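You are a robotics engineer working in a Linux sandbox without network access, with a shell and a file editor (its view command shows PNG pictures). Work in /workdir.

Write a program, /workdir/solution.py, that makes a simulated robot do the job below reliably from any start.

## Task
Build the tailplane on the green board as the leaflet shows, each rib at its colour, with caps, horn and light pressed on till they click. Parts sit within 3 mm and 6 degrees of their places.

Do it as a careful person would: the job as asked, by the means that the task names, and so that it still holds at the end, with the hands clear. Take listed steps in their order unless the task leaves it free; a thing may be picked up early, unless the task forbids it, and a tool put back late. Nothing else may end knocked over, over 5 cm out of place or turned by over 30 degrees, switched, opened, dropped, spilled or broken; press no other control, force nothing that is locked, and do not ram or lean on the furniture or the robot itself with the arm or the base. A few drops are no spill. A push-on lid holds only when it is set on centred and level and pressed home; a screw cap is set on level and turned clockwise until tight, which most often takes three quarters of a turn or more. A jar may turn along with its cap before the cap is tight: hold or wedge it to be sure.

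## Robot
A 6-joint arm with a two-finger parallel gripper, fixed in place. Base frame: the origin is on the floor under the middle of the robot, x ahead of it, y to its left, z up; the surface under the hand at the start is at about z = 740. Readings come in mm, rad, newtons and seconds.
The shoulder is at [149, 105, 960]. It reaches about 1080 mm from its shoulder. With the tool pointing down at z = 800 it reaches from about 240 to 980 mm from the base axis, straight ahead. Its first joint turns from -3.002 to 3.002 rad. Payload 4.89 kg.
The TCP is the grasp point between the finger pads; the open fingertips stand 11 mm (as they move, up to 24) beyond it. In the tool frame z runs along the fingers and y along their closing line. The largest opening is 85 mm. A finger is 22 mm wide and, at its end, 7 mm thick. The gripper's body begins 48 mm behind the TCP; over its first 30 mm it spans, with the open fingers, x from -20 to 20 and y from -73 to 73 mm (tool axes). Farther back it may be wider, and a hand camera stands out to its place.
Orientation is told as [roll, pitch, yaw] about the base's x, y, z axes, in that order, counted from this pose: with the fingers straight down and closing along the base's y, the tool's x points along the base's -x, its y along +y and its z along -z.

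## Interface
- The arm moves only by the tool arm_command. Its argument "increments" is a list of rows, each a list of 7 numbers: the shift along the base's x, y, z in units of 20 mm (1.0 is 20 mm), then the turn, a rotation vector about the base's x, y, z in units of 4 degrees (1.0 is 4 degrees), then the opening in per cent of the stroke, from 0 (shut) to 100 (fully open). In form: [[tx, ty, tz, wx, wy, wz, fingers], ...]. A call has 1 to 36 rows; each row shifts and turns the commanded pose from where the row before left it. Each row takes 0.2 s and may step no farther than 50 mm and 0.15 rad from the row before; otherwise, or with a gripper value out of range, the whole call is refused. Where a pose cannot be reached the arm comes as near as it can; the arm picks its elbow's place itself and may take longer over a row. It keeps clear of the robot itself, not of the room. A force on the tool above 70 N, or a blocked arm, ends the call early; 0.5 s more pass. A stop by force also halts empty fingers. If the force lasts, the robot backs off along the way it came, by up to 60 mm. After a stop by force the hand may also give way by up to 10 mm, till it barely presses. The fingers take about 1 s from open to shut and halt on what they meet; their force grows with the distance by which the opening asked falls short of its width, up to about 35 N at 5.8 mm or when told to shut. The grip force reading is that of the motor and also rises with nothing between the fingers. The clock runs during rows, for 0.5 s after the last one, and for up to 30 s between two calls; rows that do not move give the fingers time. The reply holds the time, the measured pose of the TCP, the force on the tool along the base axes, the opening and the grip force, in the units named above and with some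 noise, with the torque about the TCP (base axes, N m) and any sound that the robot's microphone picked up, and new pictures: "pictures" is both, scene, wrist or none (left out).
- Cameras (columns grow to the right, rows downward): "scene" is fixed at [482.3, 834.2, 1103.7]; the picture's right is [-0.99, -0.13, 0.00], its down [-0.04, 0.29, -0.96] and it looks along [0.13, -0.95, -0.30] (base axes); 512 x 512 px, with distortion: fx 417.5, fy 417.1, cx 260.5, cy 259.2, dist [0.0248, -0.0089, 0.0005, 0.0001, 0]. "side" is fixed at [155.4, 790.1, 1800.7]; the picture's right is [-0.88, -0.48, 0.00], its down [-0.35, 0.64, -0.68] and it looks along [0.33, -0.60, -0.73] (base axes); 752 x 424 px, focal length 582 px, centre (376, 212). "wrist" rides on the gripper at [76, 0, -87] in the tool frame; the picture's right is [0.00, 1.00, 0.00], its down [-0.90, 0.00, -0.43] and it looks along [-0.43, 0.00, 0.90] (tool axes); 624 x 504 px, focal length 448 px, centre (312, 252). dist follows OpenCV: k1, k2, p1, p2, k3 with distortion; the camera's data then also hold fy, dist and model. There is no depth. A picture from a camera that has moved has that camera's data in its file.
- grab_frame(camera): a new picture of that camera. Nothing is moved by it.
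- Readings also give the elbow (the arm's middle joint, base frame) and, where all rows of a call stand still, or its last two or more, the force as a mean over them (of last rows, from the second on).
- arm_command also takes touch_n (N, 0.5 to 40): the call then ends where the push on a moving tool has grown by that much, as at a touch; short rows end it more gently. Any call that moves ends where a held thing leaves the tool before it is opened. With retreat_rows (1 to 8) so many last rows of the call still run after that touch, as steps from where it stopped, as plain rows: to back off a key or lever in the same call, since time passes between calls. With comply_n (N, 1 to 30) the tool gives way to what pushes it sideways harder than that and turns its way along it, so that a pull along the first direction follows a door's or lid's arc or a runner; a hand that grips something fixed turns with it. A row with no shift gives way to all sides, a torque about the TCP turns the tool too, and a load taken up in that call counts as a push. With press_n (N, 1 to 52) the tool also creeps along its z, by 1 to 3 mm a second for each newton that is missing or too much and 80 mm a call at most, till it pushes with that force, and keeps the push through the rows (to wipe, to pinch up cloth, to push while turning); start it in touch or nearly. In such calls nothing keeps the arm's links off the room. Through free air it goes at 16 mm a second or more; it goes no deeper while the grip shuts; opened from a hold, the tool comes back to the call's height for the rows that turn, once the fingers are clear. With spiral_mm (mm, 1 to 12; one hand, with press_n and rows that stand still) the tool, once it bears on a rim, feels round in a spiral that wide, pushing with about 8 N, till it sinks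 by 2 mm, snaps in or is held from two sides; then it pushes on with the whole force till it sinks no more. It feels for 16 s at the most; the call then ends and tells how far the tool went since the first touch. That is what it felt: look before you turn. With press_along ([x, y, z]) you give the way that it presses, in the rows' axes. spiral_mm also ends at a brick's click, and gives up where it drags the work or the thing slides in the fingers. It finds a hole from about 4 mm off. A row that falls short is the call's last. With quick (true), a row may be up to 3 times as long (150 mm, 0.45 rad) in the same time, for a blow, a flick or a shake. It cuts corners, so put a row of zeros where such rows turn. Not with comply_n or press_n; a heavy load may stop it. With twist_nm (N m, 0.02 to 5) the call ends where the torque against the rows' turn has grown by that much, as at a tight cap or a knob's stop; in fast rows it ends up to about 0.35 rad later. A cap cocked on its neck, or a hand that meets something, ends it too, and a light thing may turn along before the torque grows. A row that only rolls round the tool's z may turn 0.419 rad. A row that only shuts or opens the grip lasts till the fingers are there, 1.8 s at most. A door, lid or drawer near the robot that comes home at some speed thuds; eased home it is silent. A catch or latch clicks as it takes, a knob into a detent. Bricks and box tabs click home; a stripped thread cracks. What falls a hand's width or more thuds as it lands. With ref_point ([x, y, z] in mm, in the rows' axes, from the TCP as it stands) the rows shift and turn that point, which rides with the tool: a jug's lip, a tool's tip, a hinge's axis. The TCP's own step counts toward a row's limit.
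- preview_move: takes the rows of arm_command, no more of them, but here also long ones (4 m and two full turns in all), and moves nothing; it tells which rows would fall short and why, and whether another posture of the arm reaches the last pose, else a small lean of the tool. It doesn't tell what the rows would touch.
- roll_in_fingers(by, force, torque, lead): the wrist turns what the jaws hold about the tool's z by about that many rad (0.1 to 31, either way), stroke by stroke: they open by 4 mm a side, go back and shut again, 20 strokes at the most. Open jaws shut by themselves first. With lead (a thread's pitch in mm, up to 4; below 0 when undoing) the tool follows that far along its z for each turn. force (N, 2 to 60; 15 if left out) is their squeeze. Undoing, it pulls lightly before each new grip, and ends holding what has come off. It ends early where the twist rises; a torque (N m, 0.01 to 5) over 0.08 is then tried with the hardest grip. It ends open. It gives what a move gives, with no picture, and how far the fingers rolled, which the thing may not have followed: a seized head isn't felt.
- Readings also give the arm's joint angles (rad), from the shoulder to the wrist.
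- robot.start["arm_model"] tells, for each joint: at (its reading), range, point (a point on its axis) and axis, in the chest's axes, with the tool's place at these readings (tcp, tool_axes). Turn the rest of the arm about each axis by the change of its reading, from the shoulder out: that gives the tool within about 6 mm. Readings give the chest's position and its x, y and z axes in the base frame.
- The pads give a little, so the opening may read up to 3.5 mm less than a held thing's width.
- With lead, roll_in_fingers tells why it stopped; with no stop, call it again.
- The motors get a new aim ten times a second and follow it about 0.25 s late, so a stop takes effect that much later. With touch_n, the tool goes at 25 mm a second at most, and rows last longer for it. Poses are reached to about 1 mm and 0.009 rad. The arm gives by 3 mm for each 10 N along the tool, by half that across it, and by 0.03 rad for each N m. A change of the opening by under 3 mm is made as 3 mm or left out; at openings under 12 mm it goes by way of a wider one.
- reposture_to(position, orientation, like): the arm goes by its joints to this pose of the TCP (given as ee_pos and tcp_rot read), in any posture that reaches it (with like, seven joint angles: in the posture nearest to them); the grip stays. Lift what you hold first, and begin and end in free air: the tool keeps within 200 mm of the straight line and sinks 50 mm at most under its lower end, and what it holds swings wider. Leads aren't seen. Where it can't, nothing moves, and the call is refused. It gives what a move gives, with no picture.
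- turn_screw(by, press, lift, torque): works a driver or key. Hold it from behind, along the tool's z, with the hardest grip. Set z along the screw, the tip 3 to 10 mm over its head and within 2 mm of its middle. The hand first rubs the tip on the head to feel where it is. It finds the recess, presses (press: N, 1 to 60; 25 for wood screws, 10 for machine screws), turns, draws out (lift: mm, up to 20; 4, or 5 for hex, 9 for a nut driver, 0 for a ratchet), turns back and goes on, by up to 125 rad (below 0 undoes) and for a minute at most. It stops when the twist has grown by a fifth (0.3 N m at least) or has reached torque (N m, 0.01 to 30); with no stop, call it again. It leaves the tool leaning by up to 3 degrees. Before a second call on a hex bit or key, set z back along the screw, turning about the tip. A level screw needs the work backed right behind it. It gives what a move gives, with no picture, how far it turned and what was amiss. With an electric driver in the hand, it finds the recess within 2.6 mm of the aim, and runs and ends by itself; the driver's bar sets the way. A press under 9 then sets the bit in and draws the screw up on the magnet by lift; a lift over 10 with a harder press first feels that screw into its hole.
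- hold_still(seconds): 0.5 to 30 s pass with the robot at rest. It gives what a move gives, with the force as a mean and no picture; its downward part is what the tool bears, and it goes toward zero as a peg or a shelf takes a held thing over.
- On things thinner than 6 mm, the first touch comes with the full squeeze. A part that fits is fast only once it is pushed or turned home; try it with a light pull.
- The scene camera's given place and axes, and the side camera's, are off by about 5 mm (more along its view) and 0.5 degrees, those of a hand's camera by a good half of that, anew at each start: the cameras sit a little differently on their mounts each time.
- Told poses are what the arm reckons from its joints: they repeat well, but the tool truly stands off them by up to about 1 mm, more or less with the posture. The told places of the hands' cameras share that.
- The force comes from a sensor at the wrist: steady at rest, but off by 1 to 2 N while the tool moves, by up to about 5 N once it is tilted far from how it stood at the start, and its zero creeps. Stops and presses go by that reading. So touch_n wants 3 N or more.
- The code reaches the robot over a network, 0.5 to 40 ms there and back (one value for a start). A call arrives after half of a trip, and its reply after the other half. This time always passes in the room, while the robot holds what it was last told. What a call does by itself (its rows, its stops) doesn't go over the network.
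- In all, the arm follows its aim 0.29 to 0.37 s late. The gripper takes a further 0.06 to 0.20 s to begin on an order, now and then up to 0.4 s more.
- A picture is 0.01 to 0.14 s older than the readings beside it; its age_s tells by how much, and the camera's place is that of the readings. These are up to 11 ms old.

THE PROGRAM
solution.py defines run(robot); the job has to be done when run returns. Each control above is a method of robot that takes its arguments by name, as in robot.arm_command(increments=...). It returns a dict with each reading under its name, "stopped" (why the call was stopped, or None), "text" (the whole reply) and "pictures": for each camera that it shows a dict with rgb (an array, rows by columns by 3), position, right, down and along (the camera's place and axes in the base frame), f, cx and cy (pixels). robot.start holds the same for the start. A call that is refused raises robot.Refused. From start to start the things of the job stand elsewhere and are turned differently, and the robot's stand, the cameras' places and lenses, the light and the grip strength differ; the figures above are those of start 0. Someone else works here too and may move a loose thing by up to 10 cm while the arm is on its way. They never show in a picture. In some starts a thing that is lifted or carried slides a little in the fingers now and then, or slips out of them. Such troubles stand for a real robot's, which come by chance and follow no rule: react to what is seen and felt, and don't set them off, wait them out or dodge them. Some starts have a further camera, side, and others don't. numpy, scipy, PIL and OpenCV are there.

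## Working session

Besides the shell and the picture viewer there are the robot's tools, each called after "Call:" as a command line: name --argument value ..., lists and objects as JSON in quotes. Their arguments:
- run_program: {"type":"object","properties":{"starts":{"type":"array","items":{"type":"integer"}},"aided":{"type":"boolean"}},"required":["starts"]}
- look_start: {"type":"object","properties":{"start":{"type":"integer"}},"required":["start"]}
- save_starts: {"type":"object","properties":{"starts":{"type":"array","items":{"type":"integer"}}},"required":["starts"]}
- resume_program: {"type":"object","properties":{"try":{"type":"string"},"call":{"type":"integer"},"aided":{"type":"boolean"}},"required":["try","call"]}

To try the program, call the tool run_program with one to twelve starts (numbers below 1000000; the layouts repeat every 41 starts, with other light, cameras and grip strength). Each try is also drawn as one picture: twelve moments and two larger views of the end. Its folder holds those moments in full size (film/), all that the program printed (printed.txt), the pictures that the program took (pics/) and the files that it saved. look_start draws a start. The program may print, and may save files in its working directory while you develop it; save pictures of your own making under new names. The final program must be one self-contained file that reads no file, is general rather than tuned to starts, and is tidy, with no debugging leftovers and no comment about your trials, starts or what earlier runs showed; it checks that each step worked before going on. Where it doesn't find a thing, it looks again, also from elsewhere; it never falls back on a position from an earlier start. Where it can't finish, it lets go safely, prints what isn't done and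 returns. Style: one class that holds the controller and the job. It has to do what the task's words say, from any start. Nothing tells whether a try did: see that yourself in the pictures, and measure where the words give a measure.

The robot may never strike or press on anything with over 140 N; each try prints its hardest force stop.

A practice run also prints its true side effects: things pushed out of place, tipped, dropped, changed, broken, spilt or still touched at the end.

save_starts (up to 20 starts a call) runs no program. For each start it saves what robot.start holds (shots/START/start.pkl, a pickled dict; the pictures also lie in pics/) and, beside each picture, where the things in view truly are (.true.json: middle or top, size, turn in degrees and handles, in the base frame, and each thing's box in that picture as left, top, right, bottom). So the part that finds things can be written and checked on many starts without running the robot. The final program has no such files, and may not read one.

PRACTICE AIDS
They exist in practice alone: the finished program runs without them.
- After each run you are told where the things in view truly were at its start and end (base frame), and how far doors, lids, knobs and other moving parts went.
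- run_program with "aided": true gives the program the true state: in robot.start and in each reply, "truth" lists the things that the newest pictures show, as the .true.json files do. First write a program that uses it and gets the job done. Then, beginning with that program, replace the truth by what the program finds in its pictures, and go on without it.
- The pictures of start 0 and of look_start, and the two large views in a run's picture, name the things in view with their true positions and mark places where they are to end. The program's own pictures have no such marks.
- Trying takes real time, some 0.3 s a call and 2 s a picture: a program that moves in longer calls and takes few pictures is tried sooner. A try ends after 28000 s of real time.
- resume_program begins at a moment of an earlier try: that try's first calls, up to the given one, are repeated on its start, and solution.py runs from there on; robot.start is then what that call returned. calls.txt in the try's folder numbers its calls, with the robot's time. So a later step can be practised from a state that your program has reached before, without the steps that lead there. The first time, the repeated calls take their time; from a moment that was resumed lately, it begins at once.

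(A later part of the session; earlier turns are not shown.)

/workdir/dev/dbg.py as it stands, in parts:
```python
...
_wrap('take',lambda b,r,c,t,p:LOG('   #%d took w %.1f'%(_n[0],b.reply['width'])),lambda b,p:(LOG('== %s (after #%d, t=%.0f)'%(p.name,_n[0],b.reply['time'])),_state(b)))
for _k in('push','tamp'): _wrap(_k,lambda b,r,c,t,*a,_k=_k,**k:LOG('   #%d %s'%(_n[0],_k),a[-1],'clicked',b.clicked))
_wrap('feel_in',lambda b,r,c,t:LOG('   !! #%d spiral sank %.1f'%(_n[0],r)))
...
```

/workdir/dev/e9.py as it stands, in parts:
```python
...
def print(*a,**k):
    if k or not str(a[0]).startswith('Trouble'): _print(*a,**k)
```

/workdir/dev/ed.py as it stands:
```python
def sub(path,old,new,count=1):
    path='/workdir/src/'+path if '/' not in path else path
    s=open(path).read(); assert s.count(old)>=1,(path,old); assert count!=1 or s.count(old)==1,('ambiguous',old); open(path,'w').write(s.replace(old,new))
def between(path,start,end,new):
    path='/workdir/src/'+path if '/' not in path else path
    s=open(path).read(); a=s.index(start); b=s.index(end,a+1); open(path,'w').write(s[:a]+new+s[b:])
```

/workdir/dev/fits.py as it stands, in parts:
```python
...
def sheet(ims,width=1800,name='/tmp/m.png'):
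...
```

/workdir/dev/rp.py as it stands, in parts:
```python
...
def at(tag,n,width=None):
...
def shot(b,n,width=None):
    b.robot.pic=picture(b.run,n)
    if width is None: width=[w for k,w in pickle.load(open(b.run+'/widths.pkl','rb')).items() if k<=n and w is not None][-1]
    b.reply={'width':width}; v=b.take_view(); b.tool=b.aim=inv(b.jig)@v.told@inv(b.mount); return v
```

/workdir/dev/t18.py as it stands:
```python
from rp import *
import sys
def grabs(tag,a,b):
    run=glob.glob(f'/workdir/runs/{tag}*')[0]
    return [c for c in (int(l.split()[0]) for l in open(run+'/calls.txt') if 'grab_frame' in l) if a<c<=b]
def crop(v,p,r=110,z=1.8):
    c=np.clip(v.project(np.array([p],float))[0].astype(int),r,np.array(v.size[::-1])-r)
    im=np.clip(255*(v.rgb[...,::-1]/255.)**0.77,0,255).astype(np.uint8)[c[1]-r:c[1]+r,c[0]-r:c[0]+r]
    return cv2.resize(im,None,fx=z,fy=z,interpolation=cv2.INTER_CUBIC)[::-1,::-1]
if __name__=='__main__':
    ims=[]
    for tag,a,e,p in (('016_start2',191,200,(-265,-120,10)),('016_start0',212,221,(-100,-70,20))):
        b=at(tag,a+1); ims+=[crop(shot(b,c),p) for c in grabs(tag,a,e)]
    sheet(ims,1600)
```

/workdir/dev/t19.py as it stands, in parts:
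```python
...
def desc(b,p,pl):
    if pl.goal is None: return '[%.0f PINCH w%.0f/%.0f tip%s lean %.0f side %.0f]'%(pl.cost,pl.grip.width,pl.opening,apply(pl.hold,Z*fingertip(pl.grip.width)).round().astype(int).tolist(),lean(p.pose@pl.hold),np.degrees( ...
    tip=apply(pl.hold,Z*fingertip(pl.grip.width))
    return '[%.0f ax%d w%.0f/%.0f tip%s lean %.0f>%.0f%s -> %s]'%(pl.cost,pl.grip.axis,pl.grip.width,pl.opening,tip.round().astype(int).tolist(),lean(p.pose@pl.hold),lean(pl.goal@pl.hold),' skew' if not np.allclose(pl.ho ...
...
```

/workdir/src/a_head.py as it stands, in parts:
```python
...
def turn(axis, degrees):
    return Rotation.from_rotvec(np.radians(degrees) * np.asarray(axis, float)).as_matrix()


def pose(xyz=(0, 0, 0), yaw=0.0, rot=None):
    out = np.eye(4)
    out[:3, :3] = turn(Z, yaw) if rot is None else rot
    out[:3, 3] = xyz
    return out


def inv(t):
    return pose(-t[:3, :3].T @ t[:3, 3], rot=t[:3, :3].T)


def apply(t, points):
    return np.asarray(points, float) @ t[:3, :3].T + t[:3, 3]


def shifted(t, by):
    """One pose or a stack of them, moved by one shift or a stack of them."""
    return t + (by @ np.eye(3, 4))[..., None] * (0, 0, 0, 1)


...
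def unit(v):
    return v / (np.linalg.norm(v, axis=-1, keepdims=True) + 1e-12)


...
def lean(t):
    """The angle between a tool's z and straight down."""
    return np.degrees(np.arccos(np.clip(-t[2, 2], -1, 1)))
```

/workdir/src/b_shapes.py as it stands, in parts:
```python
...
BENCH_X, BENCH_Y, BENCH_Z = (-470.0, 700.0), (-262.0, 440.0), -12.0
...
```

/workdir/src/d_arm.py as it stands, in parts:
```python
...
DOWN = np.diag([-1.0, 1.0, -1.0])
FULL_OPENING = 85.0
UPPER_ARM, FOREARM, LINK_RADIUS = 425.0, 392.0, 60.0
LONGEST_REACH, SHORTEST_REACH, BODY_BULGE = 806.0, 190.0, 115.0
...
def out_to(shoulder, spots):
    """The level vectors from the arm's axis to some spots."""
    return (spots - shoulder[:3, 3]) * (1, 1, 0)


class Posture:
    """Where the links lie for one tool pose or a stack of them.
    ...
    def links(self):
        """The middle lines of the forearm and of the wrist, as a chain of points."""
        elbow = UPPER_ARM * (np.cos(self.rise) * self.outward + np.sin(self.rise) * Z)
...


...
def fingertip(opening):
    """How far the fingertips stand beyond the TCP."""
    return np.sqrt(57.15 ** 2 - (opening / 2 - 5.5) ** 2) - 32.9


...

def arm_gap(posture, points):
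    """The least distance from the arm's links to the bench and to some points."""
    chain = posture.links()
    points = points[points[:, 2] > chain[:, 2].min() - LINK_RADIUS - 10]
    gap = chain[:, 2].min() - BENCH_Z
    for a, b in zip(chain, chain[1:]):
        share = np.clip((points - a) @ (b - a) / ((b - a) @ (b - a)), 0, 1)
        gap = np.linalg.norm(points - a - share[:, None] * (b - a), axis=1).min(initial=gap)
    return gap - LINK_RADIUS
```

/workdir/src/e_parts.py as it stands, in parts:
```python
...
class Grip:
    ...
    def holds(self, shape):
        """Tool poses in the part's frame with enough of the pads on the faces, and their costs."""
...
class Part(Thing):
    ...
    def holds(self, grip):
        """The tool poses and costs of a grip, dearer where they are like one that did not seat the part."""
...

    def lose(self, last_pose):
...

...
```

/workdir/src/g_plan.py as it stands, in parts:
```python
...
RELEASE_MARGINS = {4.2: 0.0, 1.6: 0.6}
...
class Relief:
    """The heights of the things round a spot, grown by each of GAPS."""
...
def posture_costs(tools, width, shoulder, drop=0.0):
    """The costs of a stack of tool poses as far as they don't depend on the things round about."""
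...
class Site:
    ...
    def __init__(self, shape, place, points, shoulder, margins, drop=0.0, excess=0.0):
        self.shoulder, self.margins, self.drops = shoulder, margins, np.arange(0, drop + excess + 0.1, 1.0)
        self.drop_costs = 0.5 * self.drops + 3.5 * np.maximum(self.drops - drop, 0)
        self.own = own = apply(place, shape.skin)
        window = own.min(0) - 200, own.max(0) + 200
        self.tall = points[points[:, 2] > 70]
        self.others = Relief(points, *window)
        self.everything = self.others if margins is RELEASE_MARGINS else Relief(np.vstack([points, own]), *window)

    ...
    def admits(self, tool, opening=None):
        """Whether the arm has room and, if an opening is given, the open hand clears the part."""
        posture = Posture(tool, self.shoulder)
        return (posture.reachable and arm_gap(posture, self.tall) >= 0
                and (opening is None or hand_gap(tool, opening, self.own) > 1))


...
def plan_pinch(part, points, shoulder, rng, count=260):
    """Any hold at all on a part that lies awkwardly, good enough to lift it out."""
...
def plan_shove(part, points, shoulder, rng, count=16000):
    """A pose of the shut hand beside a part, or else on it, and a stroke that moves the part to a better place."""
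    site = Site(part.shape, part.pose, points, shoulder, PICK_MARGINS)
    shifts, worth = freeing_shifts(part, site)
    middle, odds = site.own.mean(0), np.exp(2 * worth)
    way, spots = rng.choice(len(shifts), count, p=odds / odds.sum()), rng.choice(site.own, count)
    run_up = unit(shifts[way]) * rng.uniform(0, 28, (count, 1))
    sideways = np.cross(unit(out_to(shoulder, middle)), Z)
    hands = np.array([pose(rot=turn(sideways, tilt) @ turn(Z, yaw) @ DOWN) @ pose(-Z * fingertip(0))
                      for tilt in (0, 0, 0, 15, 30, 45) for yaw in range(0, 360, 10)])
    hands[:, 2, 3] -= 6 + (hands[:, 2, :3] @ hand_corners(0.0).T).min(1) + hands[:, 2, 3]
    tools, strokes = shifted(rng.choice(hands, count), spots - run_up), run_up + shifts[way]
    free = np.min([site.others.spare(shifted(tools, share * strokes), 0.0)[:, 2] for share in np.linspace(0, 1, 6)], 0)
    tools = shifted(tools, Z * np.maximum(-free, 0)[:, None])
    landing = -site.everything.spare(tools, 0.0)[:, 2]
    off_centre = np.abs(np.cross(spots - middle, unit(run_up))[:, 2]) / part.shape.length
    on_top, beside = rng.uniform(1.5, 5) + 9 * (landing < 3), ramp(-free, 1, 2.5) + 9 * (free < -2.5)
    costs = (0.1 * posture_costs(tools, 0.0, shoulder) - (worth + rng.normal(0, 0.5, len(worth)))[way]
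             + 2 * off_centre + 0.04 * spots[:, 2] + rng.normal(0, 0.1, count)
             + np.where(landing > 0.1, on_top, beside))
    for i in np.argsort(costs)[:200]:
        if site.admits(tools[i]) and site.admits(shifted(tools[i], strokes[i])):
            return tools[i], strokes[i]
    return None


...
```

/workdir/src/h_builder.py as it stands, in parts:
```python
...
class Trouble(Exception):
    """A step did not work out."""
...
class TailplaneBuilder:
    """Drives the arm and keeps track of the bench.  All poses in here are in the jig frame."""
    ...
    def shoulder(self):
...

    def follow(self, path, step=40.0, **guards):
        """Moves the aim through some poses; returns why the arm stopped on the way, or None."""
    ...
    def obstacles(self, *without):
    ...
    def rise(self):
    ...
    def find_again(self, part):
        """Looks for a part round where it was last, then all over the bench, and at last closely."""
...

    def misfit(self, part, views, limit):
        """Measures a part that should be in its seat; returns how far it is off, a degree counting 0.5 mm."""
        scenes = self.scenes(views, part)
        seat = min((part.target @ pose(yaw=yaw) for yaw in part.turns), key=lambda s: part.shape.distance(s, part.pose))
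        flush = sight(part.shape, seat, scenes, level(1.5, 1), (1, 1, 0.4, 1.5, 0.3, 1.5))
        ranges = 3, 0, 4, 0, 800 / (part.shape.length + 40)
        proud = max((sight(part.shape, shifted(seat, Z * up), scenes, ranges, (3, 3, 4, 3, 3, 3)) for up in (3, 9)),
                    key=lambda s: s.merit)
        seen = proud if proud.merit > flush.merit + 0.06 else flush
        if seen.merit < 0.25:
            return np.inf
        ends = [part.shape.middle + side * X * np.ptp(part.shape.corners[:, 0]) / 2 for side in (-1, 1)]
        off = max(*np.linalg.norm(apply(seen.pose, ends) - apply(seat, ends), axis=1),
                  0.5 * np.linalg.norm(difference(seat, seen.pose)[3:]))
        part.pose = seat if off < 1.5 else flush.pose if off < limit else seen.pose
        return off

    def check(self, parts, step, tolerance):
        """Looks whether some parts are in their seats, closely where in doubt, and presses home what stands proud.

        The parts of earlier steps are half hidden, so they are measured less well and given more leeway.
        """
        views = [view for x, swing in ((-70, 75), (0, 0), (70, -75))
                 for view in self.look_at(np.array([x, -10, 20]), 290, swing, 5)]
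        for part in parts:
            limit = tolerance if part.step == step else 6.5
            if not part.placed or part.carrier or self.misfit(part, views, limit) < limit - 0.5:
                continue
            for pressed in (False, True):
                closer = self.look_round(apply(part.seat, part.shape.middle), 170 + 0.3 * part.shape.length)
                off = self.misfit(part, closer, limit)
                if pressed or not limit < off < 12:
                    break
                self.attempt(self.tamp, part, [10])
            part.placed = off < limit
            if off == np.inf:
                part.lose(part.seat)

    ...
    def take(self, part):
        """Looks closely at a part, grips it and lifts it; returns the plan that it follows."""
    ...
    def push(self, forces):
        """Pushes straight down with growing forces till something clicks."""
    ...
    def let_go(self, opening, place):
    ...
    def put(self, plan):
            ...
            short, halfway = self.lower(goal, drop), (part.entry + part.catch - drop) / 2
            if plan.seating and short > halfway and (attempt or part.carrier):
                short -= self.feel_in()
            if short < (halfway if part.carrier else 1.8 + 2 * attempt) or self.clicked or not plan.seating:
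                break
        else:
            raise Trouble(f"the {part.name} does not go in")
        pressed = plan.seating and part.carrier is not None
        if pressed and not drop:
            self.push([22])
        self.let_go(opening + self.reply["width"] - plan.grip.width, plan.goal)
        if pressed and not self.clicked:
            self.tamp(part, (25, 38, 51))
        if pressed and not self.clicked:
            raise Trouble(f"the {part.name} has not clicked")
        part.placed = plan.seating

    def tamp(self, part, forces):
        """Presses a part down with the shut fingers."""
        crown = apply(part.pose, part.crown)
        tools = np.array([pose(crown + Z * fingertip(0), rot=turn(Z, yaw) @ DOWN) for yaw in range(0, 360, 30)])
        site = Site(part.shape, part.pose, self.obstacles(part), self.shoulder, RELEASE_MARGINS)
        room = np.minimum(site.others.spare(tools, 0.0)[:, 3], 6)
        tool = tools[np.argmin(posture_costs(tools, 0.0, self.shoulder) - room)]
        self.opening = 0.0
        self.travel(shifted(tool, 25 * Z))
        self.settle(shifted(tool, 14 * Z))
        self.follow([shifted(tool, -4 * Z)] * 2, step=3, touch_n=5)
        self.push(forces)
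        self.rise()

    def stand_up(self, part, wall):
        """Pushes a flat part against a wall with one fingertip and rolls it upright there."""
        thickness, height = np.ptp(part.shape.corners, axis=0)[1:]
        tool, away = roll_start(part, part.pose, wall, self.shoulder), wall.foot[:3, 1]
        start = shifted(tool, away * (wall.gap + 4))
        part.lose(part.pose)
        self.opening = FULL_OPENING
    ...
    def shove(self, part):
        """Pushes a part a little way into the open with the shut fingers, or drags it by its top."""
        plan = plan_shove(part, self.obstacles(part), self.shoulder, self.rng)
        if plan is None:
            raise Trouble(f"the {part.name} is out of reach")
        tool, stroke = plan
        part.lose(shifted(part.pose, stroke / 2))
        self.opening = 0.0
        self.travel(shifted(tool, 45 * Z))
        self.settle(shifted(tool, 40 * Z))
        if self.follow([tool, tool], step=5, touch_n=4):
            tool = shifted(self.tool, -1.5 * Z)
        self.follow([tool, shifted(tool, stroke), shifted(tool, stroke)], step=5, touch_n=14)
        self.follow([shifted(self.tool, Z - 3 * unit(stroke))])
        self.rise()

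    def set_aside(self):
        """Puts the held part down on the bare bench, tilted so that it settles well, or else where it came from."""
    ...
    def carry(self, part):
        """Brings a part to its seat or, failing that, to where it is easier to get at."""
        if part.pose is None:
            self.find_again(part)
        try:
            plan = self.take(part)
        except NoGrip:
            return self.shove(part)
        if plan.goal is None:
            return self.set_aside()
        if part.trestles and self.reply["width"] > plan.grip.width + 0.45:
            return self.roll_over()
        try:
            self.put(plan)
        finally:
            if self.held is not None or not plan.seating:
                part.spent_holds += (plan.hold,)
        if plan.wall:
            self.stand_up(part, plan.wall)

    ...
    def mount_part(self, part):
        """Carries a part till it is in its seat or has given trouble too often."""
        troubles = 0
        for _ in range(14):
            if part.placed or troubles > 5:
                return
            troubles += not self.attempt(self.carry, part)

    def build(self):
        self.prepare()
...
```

```bash
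cd /workdir/dev; cat > /tmp/e.py <<'E'
from ed import *
sub('h_builder.py','''        if pressed and not drop:
            self.push([22])
        self.let_go(opening + self.reply["width"] - plan.grip.width, plan.goal)
        if pressed and not self.clicked:
            self.tamp(part, (25, 38, 51))
        if pressed and not self.clicked:
            raise Trouble(f"the {part.name} has not clicked")
        part.placed = plan.seating

    def tamp(self, part, forces):
        """Presses a part down with the shut fingers."""
''','''        if pressed and not drop:
            self.push([22])
            self.centre_carrier()
        self.let_go(opening + self.reply["width"] - plan.grip.width, plan.goal)
        if pressed and not self.clicked:
            self.tamp(part, (25, 38, 51))
        if pressed and not self.clicked:
            raise Trouble(f"the {part.name} has not clicked")
        if plan.seating and part.shape.length > 250 and abs(plan.hold[0, 3]) > 50:
            self.bed_down(part, plan.hold)
        part.placed = plan.seating

    def centre_carrier(self):
        """Draws what the held part is pressed on to along the spars, to the middle of its play."""
        off = (self.tool @ self.in_hand - self.held.seat)[0, 3]
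        if abs(off) > 0.7:
            self.follow([shifted(self.aim, -X * np.clip(off, -2, 2))] * 2)

    def bed_down(self, part, hold):
        """Feels whether a long part that was held near one end has gone in at the other as well."""
        proud = self.tamp(part, [10])
        if proud > 2.3:
            end = pose(X * np.copysign(part.shape.length / 2, hold[0, 3]))
            part.pose = part.pose @ end @ pose(rot=turn(Y, np.degrees(proud / end[0, 3]))) @ inv(end)
            raise Trouble(f"the {part.name} has caught at one end")

    def tamp(self, part, forces):
        """Presses a part down with the shut fingers; returns how far it then stands proud of its pose."""
''')
sub('h_builder.py','''        self.push(forces)
        self.rise()
''','''        self.push(forces)
        proud = (self.tool - tool)[2, 3] - 1
        self.rise()
        return proud
''')
sub('h_builder.py','''    def misfit(self, part, views, limit):
        """Measures a part that should be in its seat; returns how far it is off, a degree counting 0.5 mm."""
''','''    def misfit(self, part, views, limit, trust=0.0):
        """Measures a part that should be in its seat; returns how far it is off, a degree counting 0.5 mm.

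        It is taken to lie flush unless a pose that stands proud fits better by more than trust.
        """
''')
sub('h_builder.py','flush.merit + 0.06 else','flush.merit + trust else')
sub('h_builder.py','self.misfit(part, views, limit) < limit - 0.5','self.misfit(part, views, limit, 0.06) < limit - 0.5')
sub('../dev/dbg.py',"a[-1],'clicked',b.clicked))","a[-1],'clicked',b.clicked,r and round(r,1)))")
E
PYTHONPATH=.:$PYTHONPATH python /tmp/e.py; grep -n "def push" -A10 ../src/h_builder.py | tail -4; cat > /tmp/t.py <<'E'
from t19 import *
b=at('035_start49',271); p=b.P['root block']; print(b.shoulder[:3,3], out_to(b.shoulder,apply(p.pose,p.shape.middle)), np.linalg.norm(out_to(b.shoulder,apply(p.pose,p.shape.middle))),p.shape.low,p.shape.high,BENCH_X,BENCH_Y)
pts=b.obstacles(p)
t=time.time(); pl=plan_pinch(p,pts,b.shoulder,b.rng); print(pl.grip and desc(b,p,pl),time.time()-t)
for i in range(6):
    tool,st=plan_shove(p,pts,b.shoulder,b.rng); print(apply(inv(p.pose),apply(tool,Z*fingertip(0))).round(),round(lean(tool)),st.round())
for g in p.grips:
    h,c=p.holds(g); pc=posture_costs(p.pose@h,g.width,b.shoulder); print(g.axis,np.isfinite(pc).sum(),(pc+c).min())
E
PYTHONPATH=.:$PYTHONPATH python /tmp/t.py; grep -n "def room_shape" -A14 ../src/b_shapes.py
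```

```text
527-        self.aim = self.tool
528-
529-    def let_go(self, opening, place):
530-        self.held.pose, self.held = place, None
[-102.12 -795.43  208.89] [-201.21 1067.34   -0.  ] 1086.1379905543242 [-56. -10.   0.] [111.  10.  34.] (-470.0, 700.0) (-262.0, 440.0)
None 4.403272390365601
[66.  8. 11.] 45 [  14. -111.    0.]
[73.  9. 24.] 45 [ -43. -102.    0.]
[71.  5. 20.] 45 [  34. -110.    0.]
[87. 10. 32.] 45 [  33. -105.    0.]
[58.  7. 18.] 45 [ -44. -105.    0.]
[80.  9. 32.] 45 [ -43. -103.    0.]
1 0 inf
2 0 inf
239:def room_shape():
240-    """Room to keep out of: the tool chest and what stands on the next bench."""
241-    shape = Shape(12).box((510, 950), (-1000, -355), (0, 228), "red")
242-    shape.box((570, 950), (-1000, -540), (228, 300), "red")
243-    shape.box((-552, -502), (-215, -15), (BENCH_Z, 60), "wood")
244-    shape.box((-538, -516), (-105, -30), (60, 165), "wood")
245-    shape.box((-548, -502), (70, 130), (BENCH_Z, 105), "white")
246-    shape.box((-545, -507), (8, 48), (BENCH_Z, 45), "red")
247-    shape.box((-800, -570), (-230, 80), (BENCH_Z, 50), "wood")
248-    return shape.prism([(195, BENCH_Z), (335, 260), (400, BENCH_Z)], 0, -900, -485, "white").done()
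249-
250-
```

```bash
cd /workdir/dev; cat > /tmp/t.py <<'E'
from t18 import *
b=at('035_start49',271); ims=[]
for c in grabs('035_start49',20,29)[-2:]+grabs('035_start49',264,270)[:1]:
    v=shot(b,c); ims.append(np.clip(255*(v.rgb[...,::-1]/255.)**0.77,0,255).astype(np.uint8)[::-1,::-1])
ims.append(cv2.imread(sorted(glob.glob(b.run+'/pics/000_scene.png'))[0]) if glob.glob(b.run+'/pics/000_scene.png') else ims[0])
sheet(ims,1300)
E
PYTHONPATH=.:$PYTHONPATH python /tmp/t.py
```

```text
(no output)
```

View /tmp/m.png

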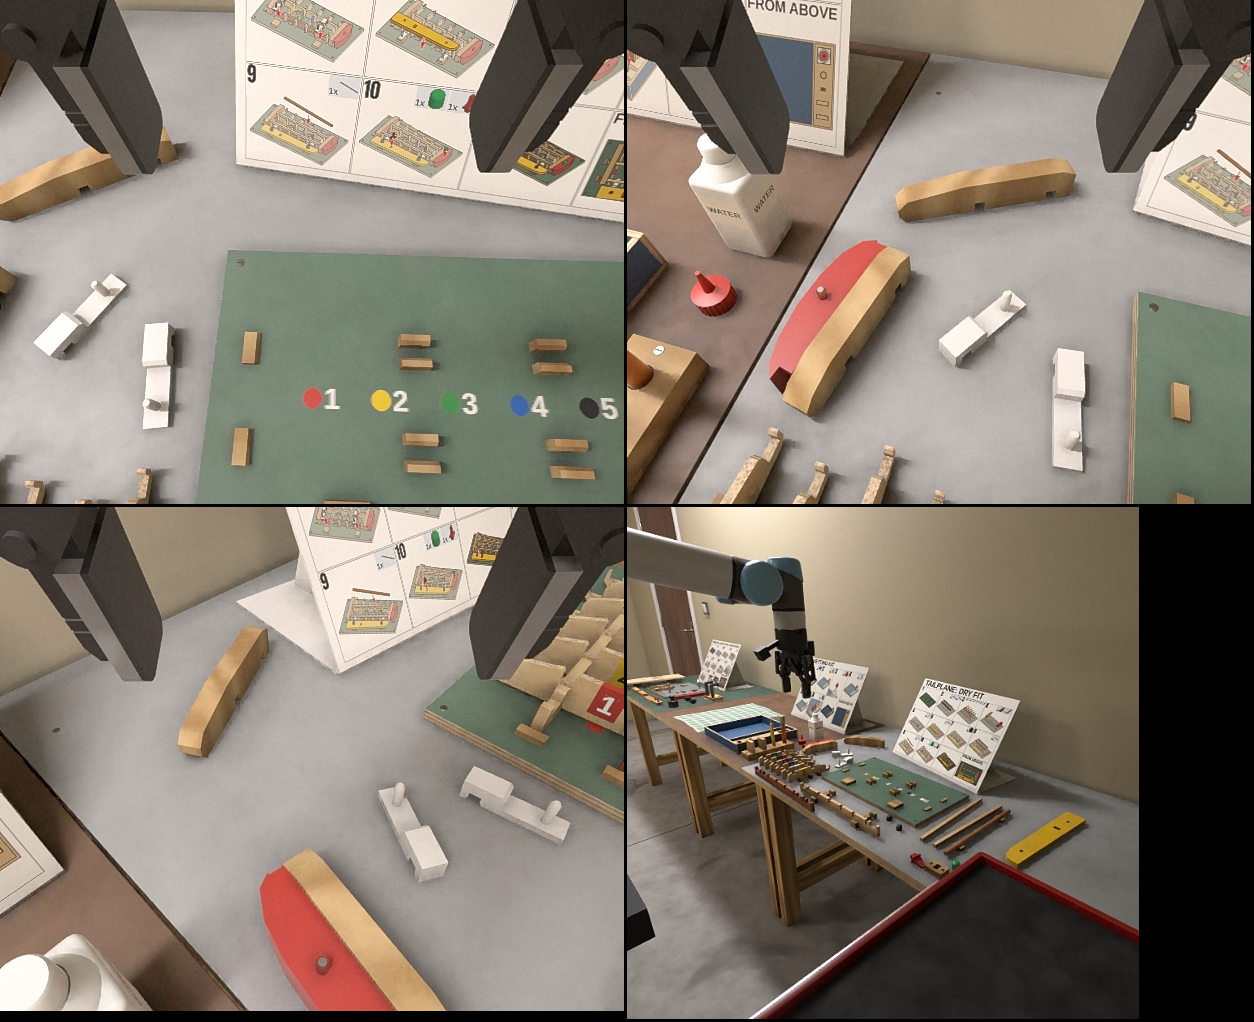

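```bash
cd /workdir/dev; cat > /tmp/e.py <<'E'
from ed import *
sub('h_builder.py','''        if self.follow([tool, tool], step=5, touch_n=4):
            tool = shifted(self.tool, -1.5 * Z)
        self.follow([tool, shifted(tool, stroke), shifted(tool, stroke)], step=5, touch_n=14)
        self.follow([shifted(self.tool, Z - 3 * unit(stroke))])
''','''        if self.follow([tool, tool], step=5, touch_n=4):
            self.follow([self.aim] * 4 + [shifted(self.aim, stroke)] * 2, step=4, press_n=7, press_along=[0, 0, -1])
            self.aim = shifted(self.tool, -2.5 * Z)
        else:
            self.follow([shifted(tool, stroke)] * 2, step=5, touch_n=14)
        self.follow([shifted(self.tool, 2 * Z - 3 * unit(stroke))])
''')
sub('h_builder.py','''        if part.pose is None:
            self.find_again(part)
        try:
            plan = self.take(part)
        except NoGrip:
            return self.shove(part)
''','''        lost = part.pose is None
        if lost:
            self.find_again(part)
        try:
            plan = self.take(part)
        except NoGrip:
            return self.shove(part) if lost else part.lose(part.pose)
''')
sub('h_builder.py','''        """Carries a part till it is in its seat or has given trouble too often."""
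        troubles = 0
''','''        """Carries a part till it is in its seat or has given trouble too often.

        One that only the survey has seen, and not upright, is first looked for again.
        """
        if part.last_at is None and part.pose is not None and part.pose[2, 2] < 0.9:
            part.lose(part.pose)
        troubles = 0
''')
sub('g_plan.py','for tilt in (0, 0, 0, 15, 30, 45) for','for tilt in (0, 0, 0, 15, 30, 45, 58) for')
E
PYTHONPATH=.:$PYTHONPATH python /tmp/e.py; python res.py 035_start49 270; cat > stop4.py <<'E'

_mp=TailplaneBuilder.mount_part
def _build(b):
    for name in _NAMES:
        b.mount_part(b.P[name])
    b.check([b.P[n] for n in _NAMES], b.P[_NAMES[-1]].step, 3.0)
TailplaneBuilder.build=_build
E
echo "_NAMES=['root block']" > /tmp/n.py; cd ..; ./mk.sh dev/dbg.py dev/st.py dev/stop4.py /tmp/n.py
```

```text
/workdir/runs/035_start49/state270.pkl
```

Call:
resume_program --try "035_start49" --call 270

```text
start 49: the program ran to its end; ended at 974 s after 116 calls; force stops 0; side effects: none; picture: runs/036_start49/film.png
truly, at the start (base frame, mm): main spar middle [645.0, -100.0, 758.0], turned -90.0 degrees; hinge spar middle [606.0, 117.0, 754.0], turned -91.0 degrees; red rib middle [726.0, 254.0, 761.0], turned -90.0 degrees; yellow rib middle [724.0, 143.0, 761.0], turned -90.0 degrees; green rib middle [721.0, 328.0, 761.0], turned -90.0 degrees; blue rib middle [719.0, 217.0, 761.0], turned -90.0 degrees; black rib middle [716.0, 291.0, 761.0], turned -90.0 degrees; white rib middle [714.0, 180.0, 761.0], turned -90.0 degrees; root block middle [1048.0, 246.0, 757.0], turned 28.0 degrees; tip block middle [886.0, 325.0, 760.0], turned 79.0 degrees; hinge bracket middle [915.0, 217.0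, 754.0], turned 58.0 degrees; hinge bracket middle [868.0, 148.0, 754.0], turned -83.0 degrees; elevator middle [933.0, -553.0, 746.0], turned 174.0 degrees; stringer middle [847.0, -345.0, 745.0], turned 3.0 degrees; stringer middle [850.0, -395.0, 745.0], turned -2.0 degrees; leading edge rod middle [840.0, -431.0, 750.0], turned 0.0 degrees
truly, at the end (base frame, mm): main spar middle [890.0, -100.0, 766.0], turned 90.0 degrees; hinge spar middle [820.0, -100.0, 766.0], turned -90.0 degrees; red rib middle [882.0, 28.0, 775.0], turned -90.0 degrees; yellow rib middle [879.0, -23.0, 775.0], turned -90.0 degrees; green rib middle [877.0, -74.0, 775.0], turned -90.0 degrees; blue rib middle [874.0, -125.0, 775.0], turned -90.0 degrees; black rib middle [872.0, -176.0, 775.0], turned -90.0 degrees; white rib middle [869.0, -227.0, 775.0], turned -90.0 degrees; root block middle [1126.0, 204.0, 757.0], turned 27.0 degrees; tip block middle [886.0, 325.0, 760.0], turned 79.0 degrees; hinge bracket middle [915.0, 217.0, 754.0], turned 58.0 degrees; hinge bracket middle [868.0, 148.0, 754.0], turned -83.0 degrees; elevator middle [933.0, -553.0, 746.0], turned 174.0 degrees; stringer middle [847.0, -345.0, 745.0], turned 3.0 degrees; stringer middle [850.0, -395.0, 745.0], turned -2.0 degrees; leading edge rod middle [840.0, -431.0, 750.0], turned 0.0 degrees
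Not in place: root block, tip block, root bracket, tip bracket, elevator, root cap, tip cap, front stringer, rear stringer, leading edge rod, light, horn.
```

```bash
cd /workdir; cut -c1-170 runs/036_start49/log.txt | grep -v "no way to" | head -70
```

```text
== root block (after #271, t=594)
   find_again root block [-303.3  271.9    5. ]
   #273 locate root block        0.86 [-303.  273.    5.] up [0.0, -0.0, 1.0] yaw -153 1s
== root block (after #273, t=598)
   #273 shove root block
      #274 {} tcp [-288.   250.7   96.9] F [1.7 0.5 1.6] T [-20.  -1.  25.] w 0.0  
      #275 {} tcp [-287.4  250.9   92.9] F [1.7 0.8 1.4] T [-20.  -2.  26.] w 0.0  
      #276 {'touch_n': 4} tcp [-287.4  250.9   59.8] F [0.9 0.4 1. ] T [-13.  -5.  14.] w 0.0  the forearm leant on something, up to 22 N
      #277 {'touch_n': 14} tcp [-273.5  137.7   53.4] F [1.6 0.5 1.3] T [-18.   1.  24.] w 0.0  the forearm leant on something, up to 42 N | hardest press of base, trunk 
      #278 {} tcp [-274.3  140.2   55.9] F [1.8 0.3 0.9] T [-13.   1.  25.] w 0.0  hardest press of base, trunk or arm so far: 40 N
      #279 {} tcp [-275.1  139.8  117.2] F [1.7 0.2 0.7] T [-7.  2. 23.] w 0.0  hardest press of base, trunk or arm so far: 40 N
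   find_again root block [-295.9  216.5    4.9]
      #280 {} tcp [-273.4   98.3  221.4] F [0.1 0.7 0.4] T [-10.  -2.   1.] w 84.9  hardest press of base, trunk or arm so far: 40 N
   #281 locate root block        0.88 [-303.  272.    5.] up [0.0, -0.0, 1.0] yaw -153 1s
== root block (after #281, t=626)
   #281 shove root block
      #282 {} tcp [-308.6  249.4   97.6] F [1.7 0.2 1.7] T [-20.   0.  24.] w 0.0  hardest press of base, trunk or arm so far: 40 N
      #283 {} tcp [-309.2  250.1   91.9] F [1.6 0.3 0.9] T [-10.   0.  23.] w 0.0  hardest press of base, trunk or arm so far: 40 N
      #284 {'touch_n': 4} tcp [-309.1  250.5   60.4] F [1.3 0.6 1.7] T [-23.  -4.  21.] w 0.0  the forearm leant on something, up to 25 N | hardest press of base, trunk o
      #285 {'touch_n': 14} tcp [-271.8  132.9   52.7] F [1.3 0.8 1. ] T [-15.  -2.  21.] w 0.0  the forearm leant on something, up to 53 N | hardest press of base, trunk 
      #286 {} tcp [-272.8  134.8   54.6] F [1.6 0.4 1.4] T [-18.   0.  23.] w 0.0  hardest press of base, trunk or arm so far: 52 N
      #287 {} tcp [-272.6  134.8  119.1] F [1.3 0.6 1.4] T [-18.  -2.  19.] w 0.0  hardest press of base, trunk or arm so far: 52 N
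   find_again root block [-284.9  213.9    4.9]
      #288 {} tcp [-262.2   94.7  221.3] F [-0.3  0.   0.1] T [ 1. -8. -3.] w 85.2  hardest press of base, trunk or arm so far: 52 N
   #289 locate root block        0.91 [-303.  272.    5.] up [0.0, -0.0, 1.0] yaw -153 1s
== root block (after #289, t=653)
   #289 shove root block
      #290 {} tcp [-295.6  247.7   91.4] F [1.9 0.5 1.7] T [-23.   2.  28.] w 0.0  hardest press of base, trunk or arm so far: 52 N
      #291 {} tcp [-294.9  248.9   87.5] F [1.8 0.4 1.3] T [-17.   1.  27.] w 0.0  hardest press of base, trunk or arm so far: 52 N
      #292 {'touch_n': 4} tcp [-295.1  249.9   62.4] F [1.3 0.1 1.8] T [-19.  -5.  20.] w 0.0  the forearm leant on something, up to 44 N | hardest press of base, trunk o
      #293 {'touch_n': 14} tcp [-272.1  173.1   57.5] F [1.2 0.8 0.7] T [-11.  -1.  20.] w 0.0 stopped in row 18: the arm was blocked (forearm on something outside); the 
      #294 {} tcp [-272.4  175.5   58. ] F [ 1.4 -0.   1.2] T [-11.  -3.  21.] w 0.0  the forearm leant on something, up to 8 N | hardest press of base, trunk or arm so f
      #295 {} tcp [-272.5  176.   118.8] F [1.5 0.4 0.8] T [-9.  0. 22.] w 0.0  the forearm leant on something, up to 5 N | hardest press of base, trunk or arm so far: 66
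   find_again root block [-285.8  217.3    5. ]
      #296 {} tcp [-263.6   98.7  219.1] F [0.6 0.5 0.9] T [-7.  4.  3.] w 85.2  hardest press of base, trunk or arm so far: 66 N | stops so far: 1
   #297 locate root block        0.88 [-303.  272.    5.] up [0.0, -0.0, 1.0] yaw -153 1s
== root block (after #297, t=679)
   #297 shove root block
      #298 {} tcp [-313.4  249.1   95.8] F [1.9 0.8 1. ] T [-13.   4.  28.] w 0.0  hardest press of base, trunk or arm so far: 66 N | stops so far: 1
      #299 {} tcp [-313.5  249.    90.4] F [2.1 0.7 1.3] T [-19.   5.  30.] w 0.0  hardest press of base, trunk or arm so far: 66 N | stops so far: 1
      #300 {'touch_n': 4} tcp [-313.2  249.2   56.5] F [1.5 0.7 1.1] T [-16.  -2.  22.] w 0.0  the forearm leant on something, up to 16 N | hardest press of base, trunk o
      #301 {'touch_n': 14} tcp [-318.7  138.5   50.8] F [1.9 0.7 1.2] T [-17.   5.  27.] w 0.0  the forearm leant on something, up to 36 N | hardest press of base, trunk 
      #302 {} tcp [-317.8  142.3   52.9] F [1.6 0.4 0.8] T [-9.  2. 23.] w 0.0  hardest press of base, trunk or arm so far: 66 N | stops so far: 1
      #303 {} tcp [-318.   142.3  114.8] F [1.4 0.8 1.2] T [-19.  -2.  21.] w 0.0  hardest press of base, trunk or arm so far: 66 N | stops so far: 1
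   find_again root block [-305.5  216.4    4.9]
      #304 {} tcp [-280.7   99.1  221.6] F [ 0.2  0.2 -0.2] T [-3.  0.  0.] w 85.2  hardest press of base, trunk or arm so far: 66 N | stops so far: 1
   #305 locate root block        0.90 [-303.  272.    5.] up [0.0, -0.0, 1.0] yaw -153 1s
== root block (after #305, t=707)
   #305 shove root block
      #306 {} tcp [-301.5  249.6   95.2] F [ 1.2 -0.   1.4] T [-14.  -3.  18.] w 0.0  hardest press of base, trunk or arm so far: 66 N | stops so far: 1
      #307 {} tcp [-300.1  249.6   89.3] F [1.2 0.3 1.5] T [-19.  -2.  19.] w 0.0  hardest press of base, trunk or arm so far: 66 N | stops so far: 1
      #308 {'touch_n': 4} tcp [-300.3  250.1   63.3] F [1.5 0.2 1. ] T [-11.   0.  22.] w 0.0  the forearm leant on something, up to 40 N | hardest press of base, trunk o
      #309 {'touch_n': 14} tcp [-274.9  168.8   55.7] F [1.2 0.9 1.1] T [-19.  -3.  20.] w 0.0 stopped in row 19: the arm was blocked (forearm on something outside); the 
      #310 {} tcp [-276.5  171.6   56.5] F [1.6 0.7 1. ] T [-15.   1.  25.] w 0.0  the forearm leant on something, up to 7 N | hardest press of base, trunk or arm so far:
      #311 {} tcp [-275.8  172.3  119.9] F [2.  0.9 0.6] T [-12.   5.  27.] w 0.0  hardest press of base, trunk or arm so far: 67 N | stops so far: 2
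   find_again root block [-285.3  216.     5. ]
      #312 {} tcp [-263.9   98.2  220.1] F [0.3 0.4 0.4] T [-6.  1.  3.] w 85.2  hardest press of base, trunk or arm so far: 67 N | stops so far: 2
   #313 locate root block        0.89 [-303.  272.    5.] up [0.0, -0.0, 1.0] yaw -153 1s
== root block (after #313, t=734)
   #313 shove root block
      #314 {} tcp [-286.5  253.4   98.4] F [1.1 1.  1.7] T [-25.  -5.  20.] w 0.0  hardest press of base, trunk or arm so far: 67 N | stops so far: 2
      #315 {} tcp [-287.6  254.1   94.5] F [1.5 0.1 1.7] T [-20.  -1.  24.] w 0.0  hardest press of base, trunk or arm so far: 67 N | stops so far: 2
      #316 {} tcp [-286.4  253.2   93.6] F [1.6 0.7 1.8] T [-25.  -1.  25.] w 0.0  hardest press of base, trunk or arm so far: 67 N | stops so far: 2
      #317 {} tcp [-287.7  253.5   94. ] F [1.7 0.6 1.4] T [-19.   2.  24.] w 0.0  hardest press of base, trunk or arm so far: 67 N | stops so far: 2
      #318 {'touch_n': 4} tcp [-287.6  253.9   58.8] F [ 1.1 -0.   0.7] T [-7. -1. 17.] w 0.0  the forearm leant on something, up to 15 N | hardest press of base, trunk o
      #319 {'touch_n': 14} tcp [-292.   141.6   53.7] F [1.5 1.1 1.1] T [-20.   2.  25.] w 0.0  the forearm leant on something, up to 36 N | hardest press of base, trunk 
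      #320 {} tcp [-292.   144.5   56.2] F [ 1.9 -0.3  1.1] T [-9.  1. 24.] w 0.0  hardest press of base, trunk or arm so far: 67 N | stops so far: 2
      #321 {} tcp [-292.3  144.5  117.8] F [1.7 0.1 0.9] T [-9.  3. 21.] w 0.0  hardest press of base, trunk or arm so far: 67 N | stops so far: 2
   find_again root block [-305.9  215.6    5. ]
      #322 {} tcp [-281.5   98.7  222. ] F [ 0.6 -0.  -0.1] T [0. 6. 2.] w 85.2  hardest press of base, trunk or arm so far: 67 N | stops so far: 2
```

```bash
cd /workdir; grep -l "leant" runs/*/log.txt; cd dev; cat > /tmp/e.py <<'E'
from ed import *
sub('g_plan.py','''        self.own = own = apply(place, shape.skin)
        window = own.min(0) - 200, own.max(0) + 200
        self.tall = points[points[:, 2] > 70]
''','''        self.points, self.own = points, apply(place, shape.skin)
        window = self.own.min(0) - 200, self.own.max(0) + 200
''')
sub('g_plan.py','''        self.everything = self.others if margins is RELEASE_MARGINS else Relief(np.vstack([points, own]), *window)''','''        self.everything = self.others if margins is RELEASE_MARGINS else Relief(np.vstack([points, self.own]), *window)''')
sub('g_plan.py','arm_gap(posture, self.tall) >= 0','arm_gap(posture, self.points) >= 4')
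sub('g_plan.py','''        if site.admits(tools[i]) and site.admits(shifted(tools[i], strokes[i])):''','''        if all(site.admits(shifted(tools[i], share * strokes[i] - 8 * Z)) for share in (0, 0.5, 1)):''')
sub('g_plan.py','for i in np.argsort(costs)[:200]:','for i in np.argsort(costs)[:min(np.isfinite(costs).sum(), 600)]:')
sub('g_plan.py','30, 45, 58) for','30, 45, 52) for')
E
PYTHONPATH=.:$PYTHONPATH python /tmp/e.py; cat > /tmp/t.py <<'E'
from t19 import *
b=at('035_start49',271); p=b.P['root block']
pts=b.obstacles(p)
for i in range(8):
    t=time.time();tool,st=plan_shove(p,pts,b.shoulder,b.rng); print(apply(inv(p.pose),apply(tool,Z*fingertip(0))).round(),round(lean(tool)),st.round(),round(arm_gap(Posture(tool,b.shoulder),pts)),round(arm_gap(Posture(shifted(tool,st),b.shoulder),pts)),round(time.time()-t,1))
E
PYTHONPATH=.:$PYTHONPATH python /tmp/t.py; cd ..; ./mk.sh dev/dbg.py dev/st.py dev/stop4.py /tmp/n.py
```

```text
runs/022_start12/log.txt
runs/036_start49/log.txt
[81.  7. 10.] 45 [  15. -112.    0.] 68 68 7.6
[59. -1. 37.] 52 [  33. -106.    0.] 62 62 7.5
[72.  4. 21.] 45 [  35. -110.    0.] 79 79 7.5
[53. 10. 38.] 52 [ -24. -108.    0.] 63 63 7.1
[69.  8. 10.] 45 [  33. -107.    0.] 68 68 8.1
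[54.  1. 36.] 52 [  -5. -120.    0.] 12 46 7.9
[93.  9. 30.] 45 [  -5. -111.    0.] 88 88 7.1
[55. 10. 17.] 45 [  -5. -110.    0.] 74 74 7.2
```

```bash
cd /workdir/dev; grep -m3 -B3 leant ../runs/022_start12/log.txt | cut -c1-200 | head -12; cat > /tmp/t.py <<'E'
from t19 import *
b=at('035_start49',271); p=b.P['root block']
pts=b.obstacles(p); sw=np.cross(unit(out_to(b.shoulder,apply(p.pose,p.shape.middle))),Z)
for tilt,xyz in ((58,(-287.4,250.9,62)),(58,(-295,250,64)),(58,(-272.4,175.5,59)),(58,(-272.5,176,118)),(52,(-300,252,34)),(45,(-326.6,232.7,38)),(45,(-313,122,38))):
    t=pose(xyz,rot=turn(sw,tilt)@DOWN); P=Posture(t,b.shoulder); print(tilt,round(arm_gap(P,pts)),P.links().round().astype(int).tolist())
for q in b.parts:
    if q.pose is not None and not q.placed: print(q.name,apply(q.pose,q.shape.middle).round(),end='; ')
print(b.robot.start['arm_model'])
E
PYTHONPATH=.:$PYTHONPATH python /tmp/t.py; ls ../runs/036_start49/film
```

```text
   plan cost PINCH 3.7 w 34 open 48 tip [-50.   9.  14.] lean 7 2.4s
   #351 confirm sup 0.55 col 1.00 [ 0.6 -0.1 -0.  -0.   0.  -0.5]
   #356 took w 33.6
      #359 {'touch_n': 4} tcp [ 507.8 -150.1   27.4] F [0.3 0.8 0.3] T [-13.  10.   3.] w 33.6 stopped in row 10: the arm was blocked (forearm on something outside); the commanded pose is now the meas
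      #360 {} tcp [ 509.  -148.7   27.5] F [ 1.9  0.9 -0.6] T [-12.  26.   3.] w 47.7  the forearm leant on something, up to 51 N | hardest press of base, trunk or arm so far: 80 N | stops so far: 1
      #361 {} tcp [ 509.  -150.   104.8] F [ 1.3  0.8 -1.3] T [-9. 19.  2.] w 47.7  the forearm leant on something, up to 7 N | hardest press of base, trunk or arm so far: 80 N | stops so far: 1
58 6 [[-109, -371, 238], [-115, -2, 106], [-249, -4, 106], [-249, 49, 190], [-262, 116, 148]]
58 8 [[-113, -372, 238], [-122, -2, 108], [-256, -5, 108], [-257, 48, 192], [-270, 115, 150]]
58 13 [[-101, -392, 341], [-100, -80, 103], [-234, -80, 103], [-234, -26, 187], [-247, 40, 145]]
58 114 [[-101, -406, 379], [-101, -80, 162], [-235, -80, 162], [-234, -26, 246], [-247, 41, 204]]
52 5 [[-116, -371, 209], [-129, 7, 105], [-263, 2, 105], [-265, 64, 183], [-276, 126, 134]]
45 91 [[-131, -373, 247], [-156, 3, 139], [-290, -6, 139], [-295, 64, 209], [-305, 120, 153]]
45 91 [[-125, -411, 388], [-143, -109, 139], [-277, -117, 139], [-281, -46, 209], [-292, 9, 153]]
root block [-303.  272.    5.]; tip block [-424.   31.    8.]; root bracket [-247.   14.    2.]; tip bracket [-316.   61.    2.]; elevator [454.  77.  -6.]; root cap [ 179. -148.   -5.]; tip cap [ 128. -134.   -5.]; front stringer [245.  -9.  -7.]; rear stringer [296.  -6.  -6.]; leading edge rod [331. -16.  -2.]; light [ 371. -171.   -2.]; horn [ 304. -217.   -5.]; {'at': [-0.22305, 0.14347, 0.0, 1.62647, 1.77046, 1.5701, -0.22201], 'range': [[-2.96706, 2.96706], [-1.65806, 1.95477], [0.0, 0.0], [0.03491, 2.86234], [-1.15192, 4.76475], [-2.96706, 2.96706], [-3.05433, 3.05433]], 'point': [[60.0, 0.0, 0.0], [90.5, 134.6, 0.0], [90.5, 134.6, 0.0], [120.8, -6.6, 420.6], [495.5, -91.6, 343.1], [523.6, 32.2, 343.1], [621.2, 10.2, 243.1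]], 'axis': [[0.0, 0.0, 1.0], [0.2212, 0.9752, 0.0], [0.0, 0.0, 0.0], [0.2212, 0.9752, 0.0], [-0.2212, -0.9752, 0.0], [-0.9752, 0.2212, -0.0005], [0.0007, 0.0006, -1.0]], 'slides': [False, False, False, False, False, False, False], 'tcp': [621.3, 10.3, 101.1], 'tool_axes': [[-1.0, 0.0011, -0.0007], [0.0011, 1.0, 0.0006], [0.0007, 0.0006, -1.0]]}
00_0s.png
01_32s.png
02_90s.png
03_138s.png
04_195s.png
05_257s.png
06_329s.png
07_414s.png
08_516s.png
09_647s.png
10_821s.png
11_974s.png
```

```bash
cd /workdir/dev; grep -n LINK_RADIUS ../src/*; cat > /tmp/e.py <<'E'
from ed import *
sub('d_arm.py','UPPER_ARM, FOREARM, LINK_RADIUS = 425.0, 392.0, 60.0','UPPER_ARM, FOREARM = 425.0, 392.0\nLINK_RADII = 68.0, 76.0, 60.0, 60.0')
between('d_arm.py','def arm_gap(posture, points):','    return gap - LINK_RADIUS','''def arm_gap(posture, points, most=10.0):
    """The least distance from the arm's links to the bench and to some points, up to most."""
    chain, gap = posture.links(), most
    for a, b, radius in zip(chain, chain[1:], LINK_RADII):
        lowest = min(a[2], b[2]) - radius
        near = points[points[:, 2] > lowest - most]
        share = np.clip((near - a) @ (b - a) / ((b - a) @ (b - a)), 0, 1)
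        gaps = np.linalg.norm(near - a - share[:, None] * (b - a), axis=1) - radius
        gap = gaps.min(initial=min(gap, lowest - BENCH_Z))
''')
sub('g_plan.py','arm_gap(posture, self.points) >= 4','arm_gap(posture, self.points) >= 0')
sub('g_plan.py','30, 45, 52) for','30, 45, 50) for')
E
PYTHONPATH=.:$PYTHONPATH python /tmp/e.py; tail -16 ../src/d_arm.py; cat ed.py
```

```text
../src/d_arm.py:5:UPPER_ARM, FOREARM, LINK_RADIUS = 425.0, 392.0, 60.0
../src/d_arm.py:137:    points = points[points[:, 2] > chain[:, 2].min() - LINK_RADIUS - 10]
../src/d_arm.py:142:    return gap - LINK_RADIUS
            gap = min(gap, np.linalg.norm(np.maximum(beyond, 0), axis=1).min())
    return gap


def arm_gap(posture, points, most=10.0):
    """The least distance from the arm's links to the bench and to some points, up to most."""
    chain, gap = posture.links(), most
    for a, b, radius in zip(chain, chain[1:], LINK_RADII):
        lowest = min(a[2], b[2]) - radius
        near = points[points[:, 2] > lowest - most]
        share = np.clip((near - a) @ (b - a) / ((b - a) @ (b - a)), 0, 1)
        gaps = np.linalg.norm(near - a - share[:, None] * (b - a), axis=1) - radius
        gap = gaps.min(initial=min(gap, lowest - BENCH_Z))
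    return gap - LINK_RADIUS


def sub(path,old,new,count=1):
    path='/workdir/src/'+path if '/' not in path else path
    s=open(path).read(); assert s.count(old)>=1,(path,old); assert count!=1 or s.count(old)==1,('ambiguous',old); open(path,'w').write(s.replace(old,new))
def between(path,start,end,new):
    path='/workdir/src/'+path if '/' not in path else path
    s=open(path).read(); a=s.index(start); b=s.index(end,a+1); open(path,'w').write(s[:a]+new+s[b:])
```

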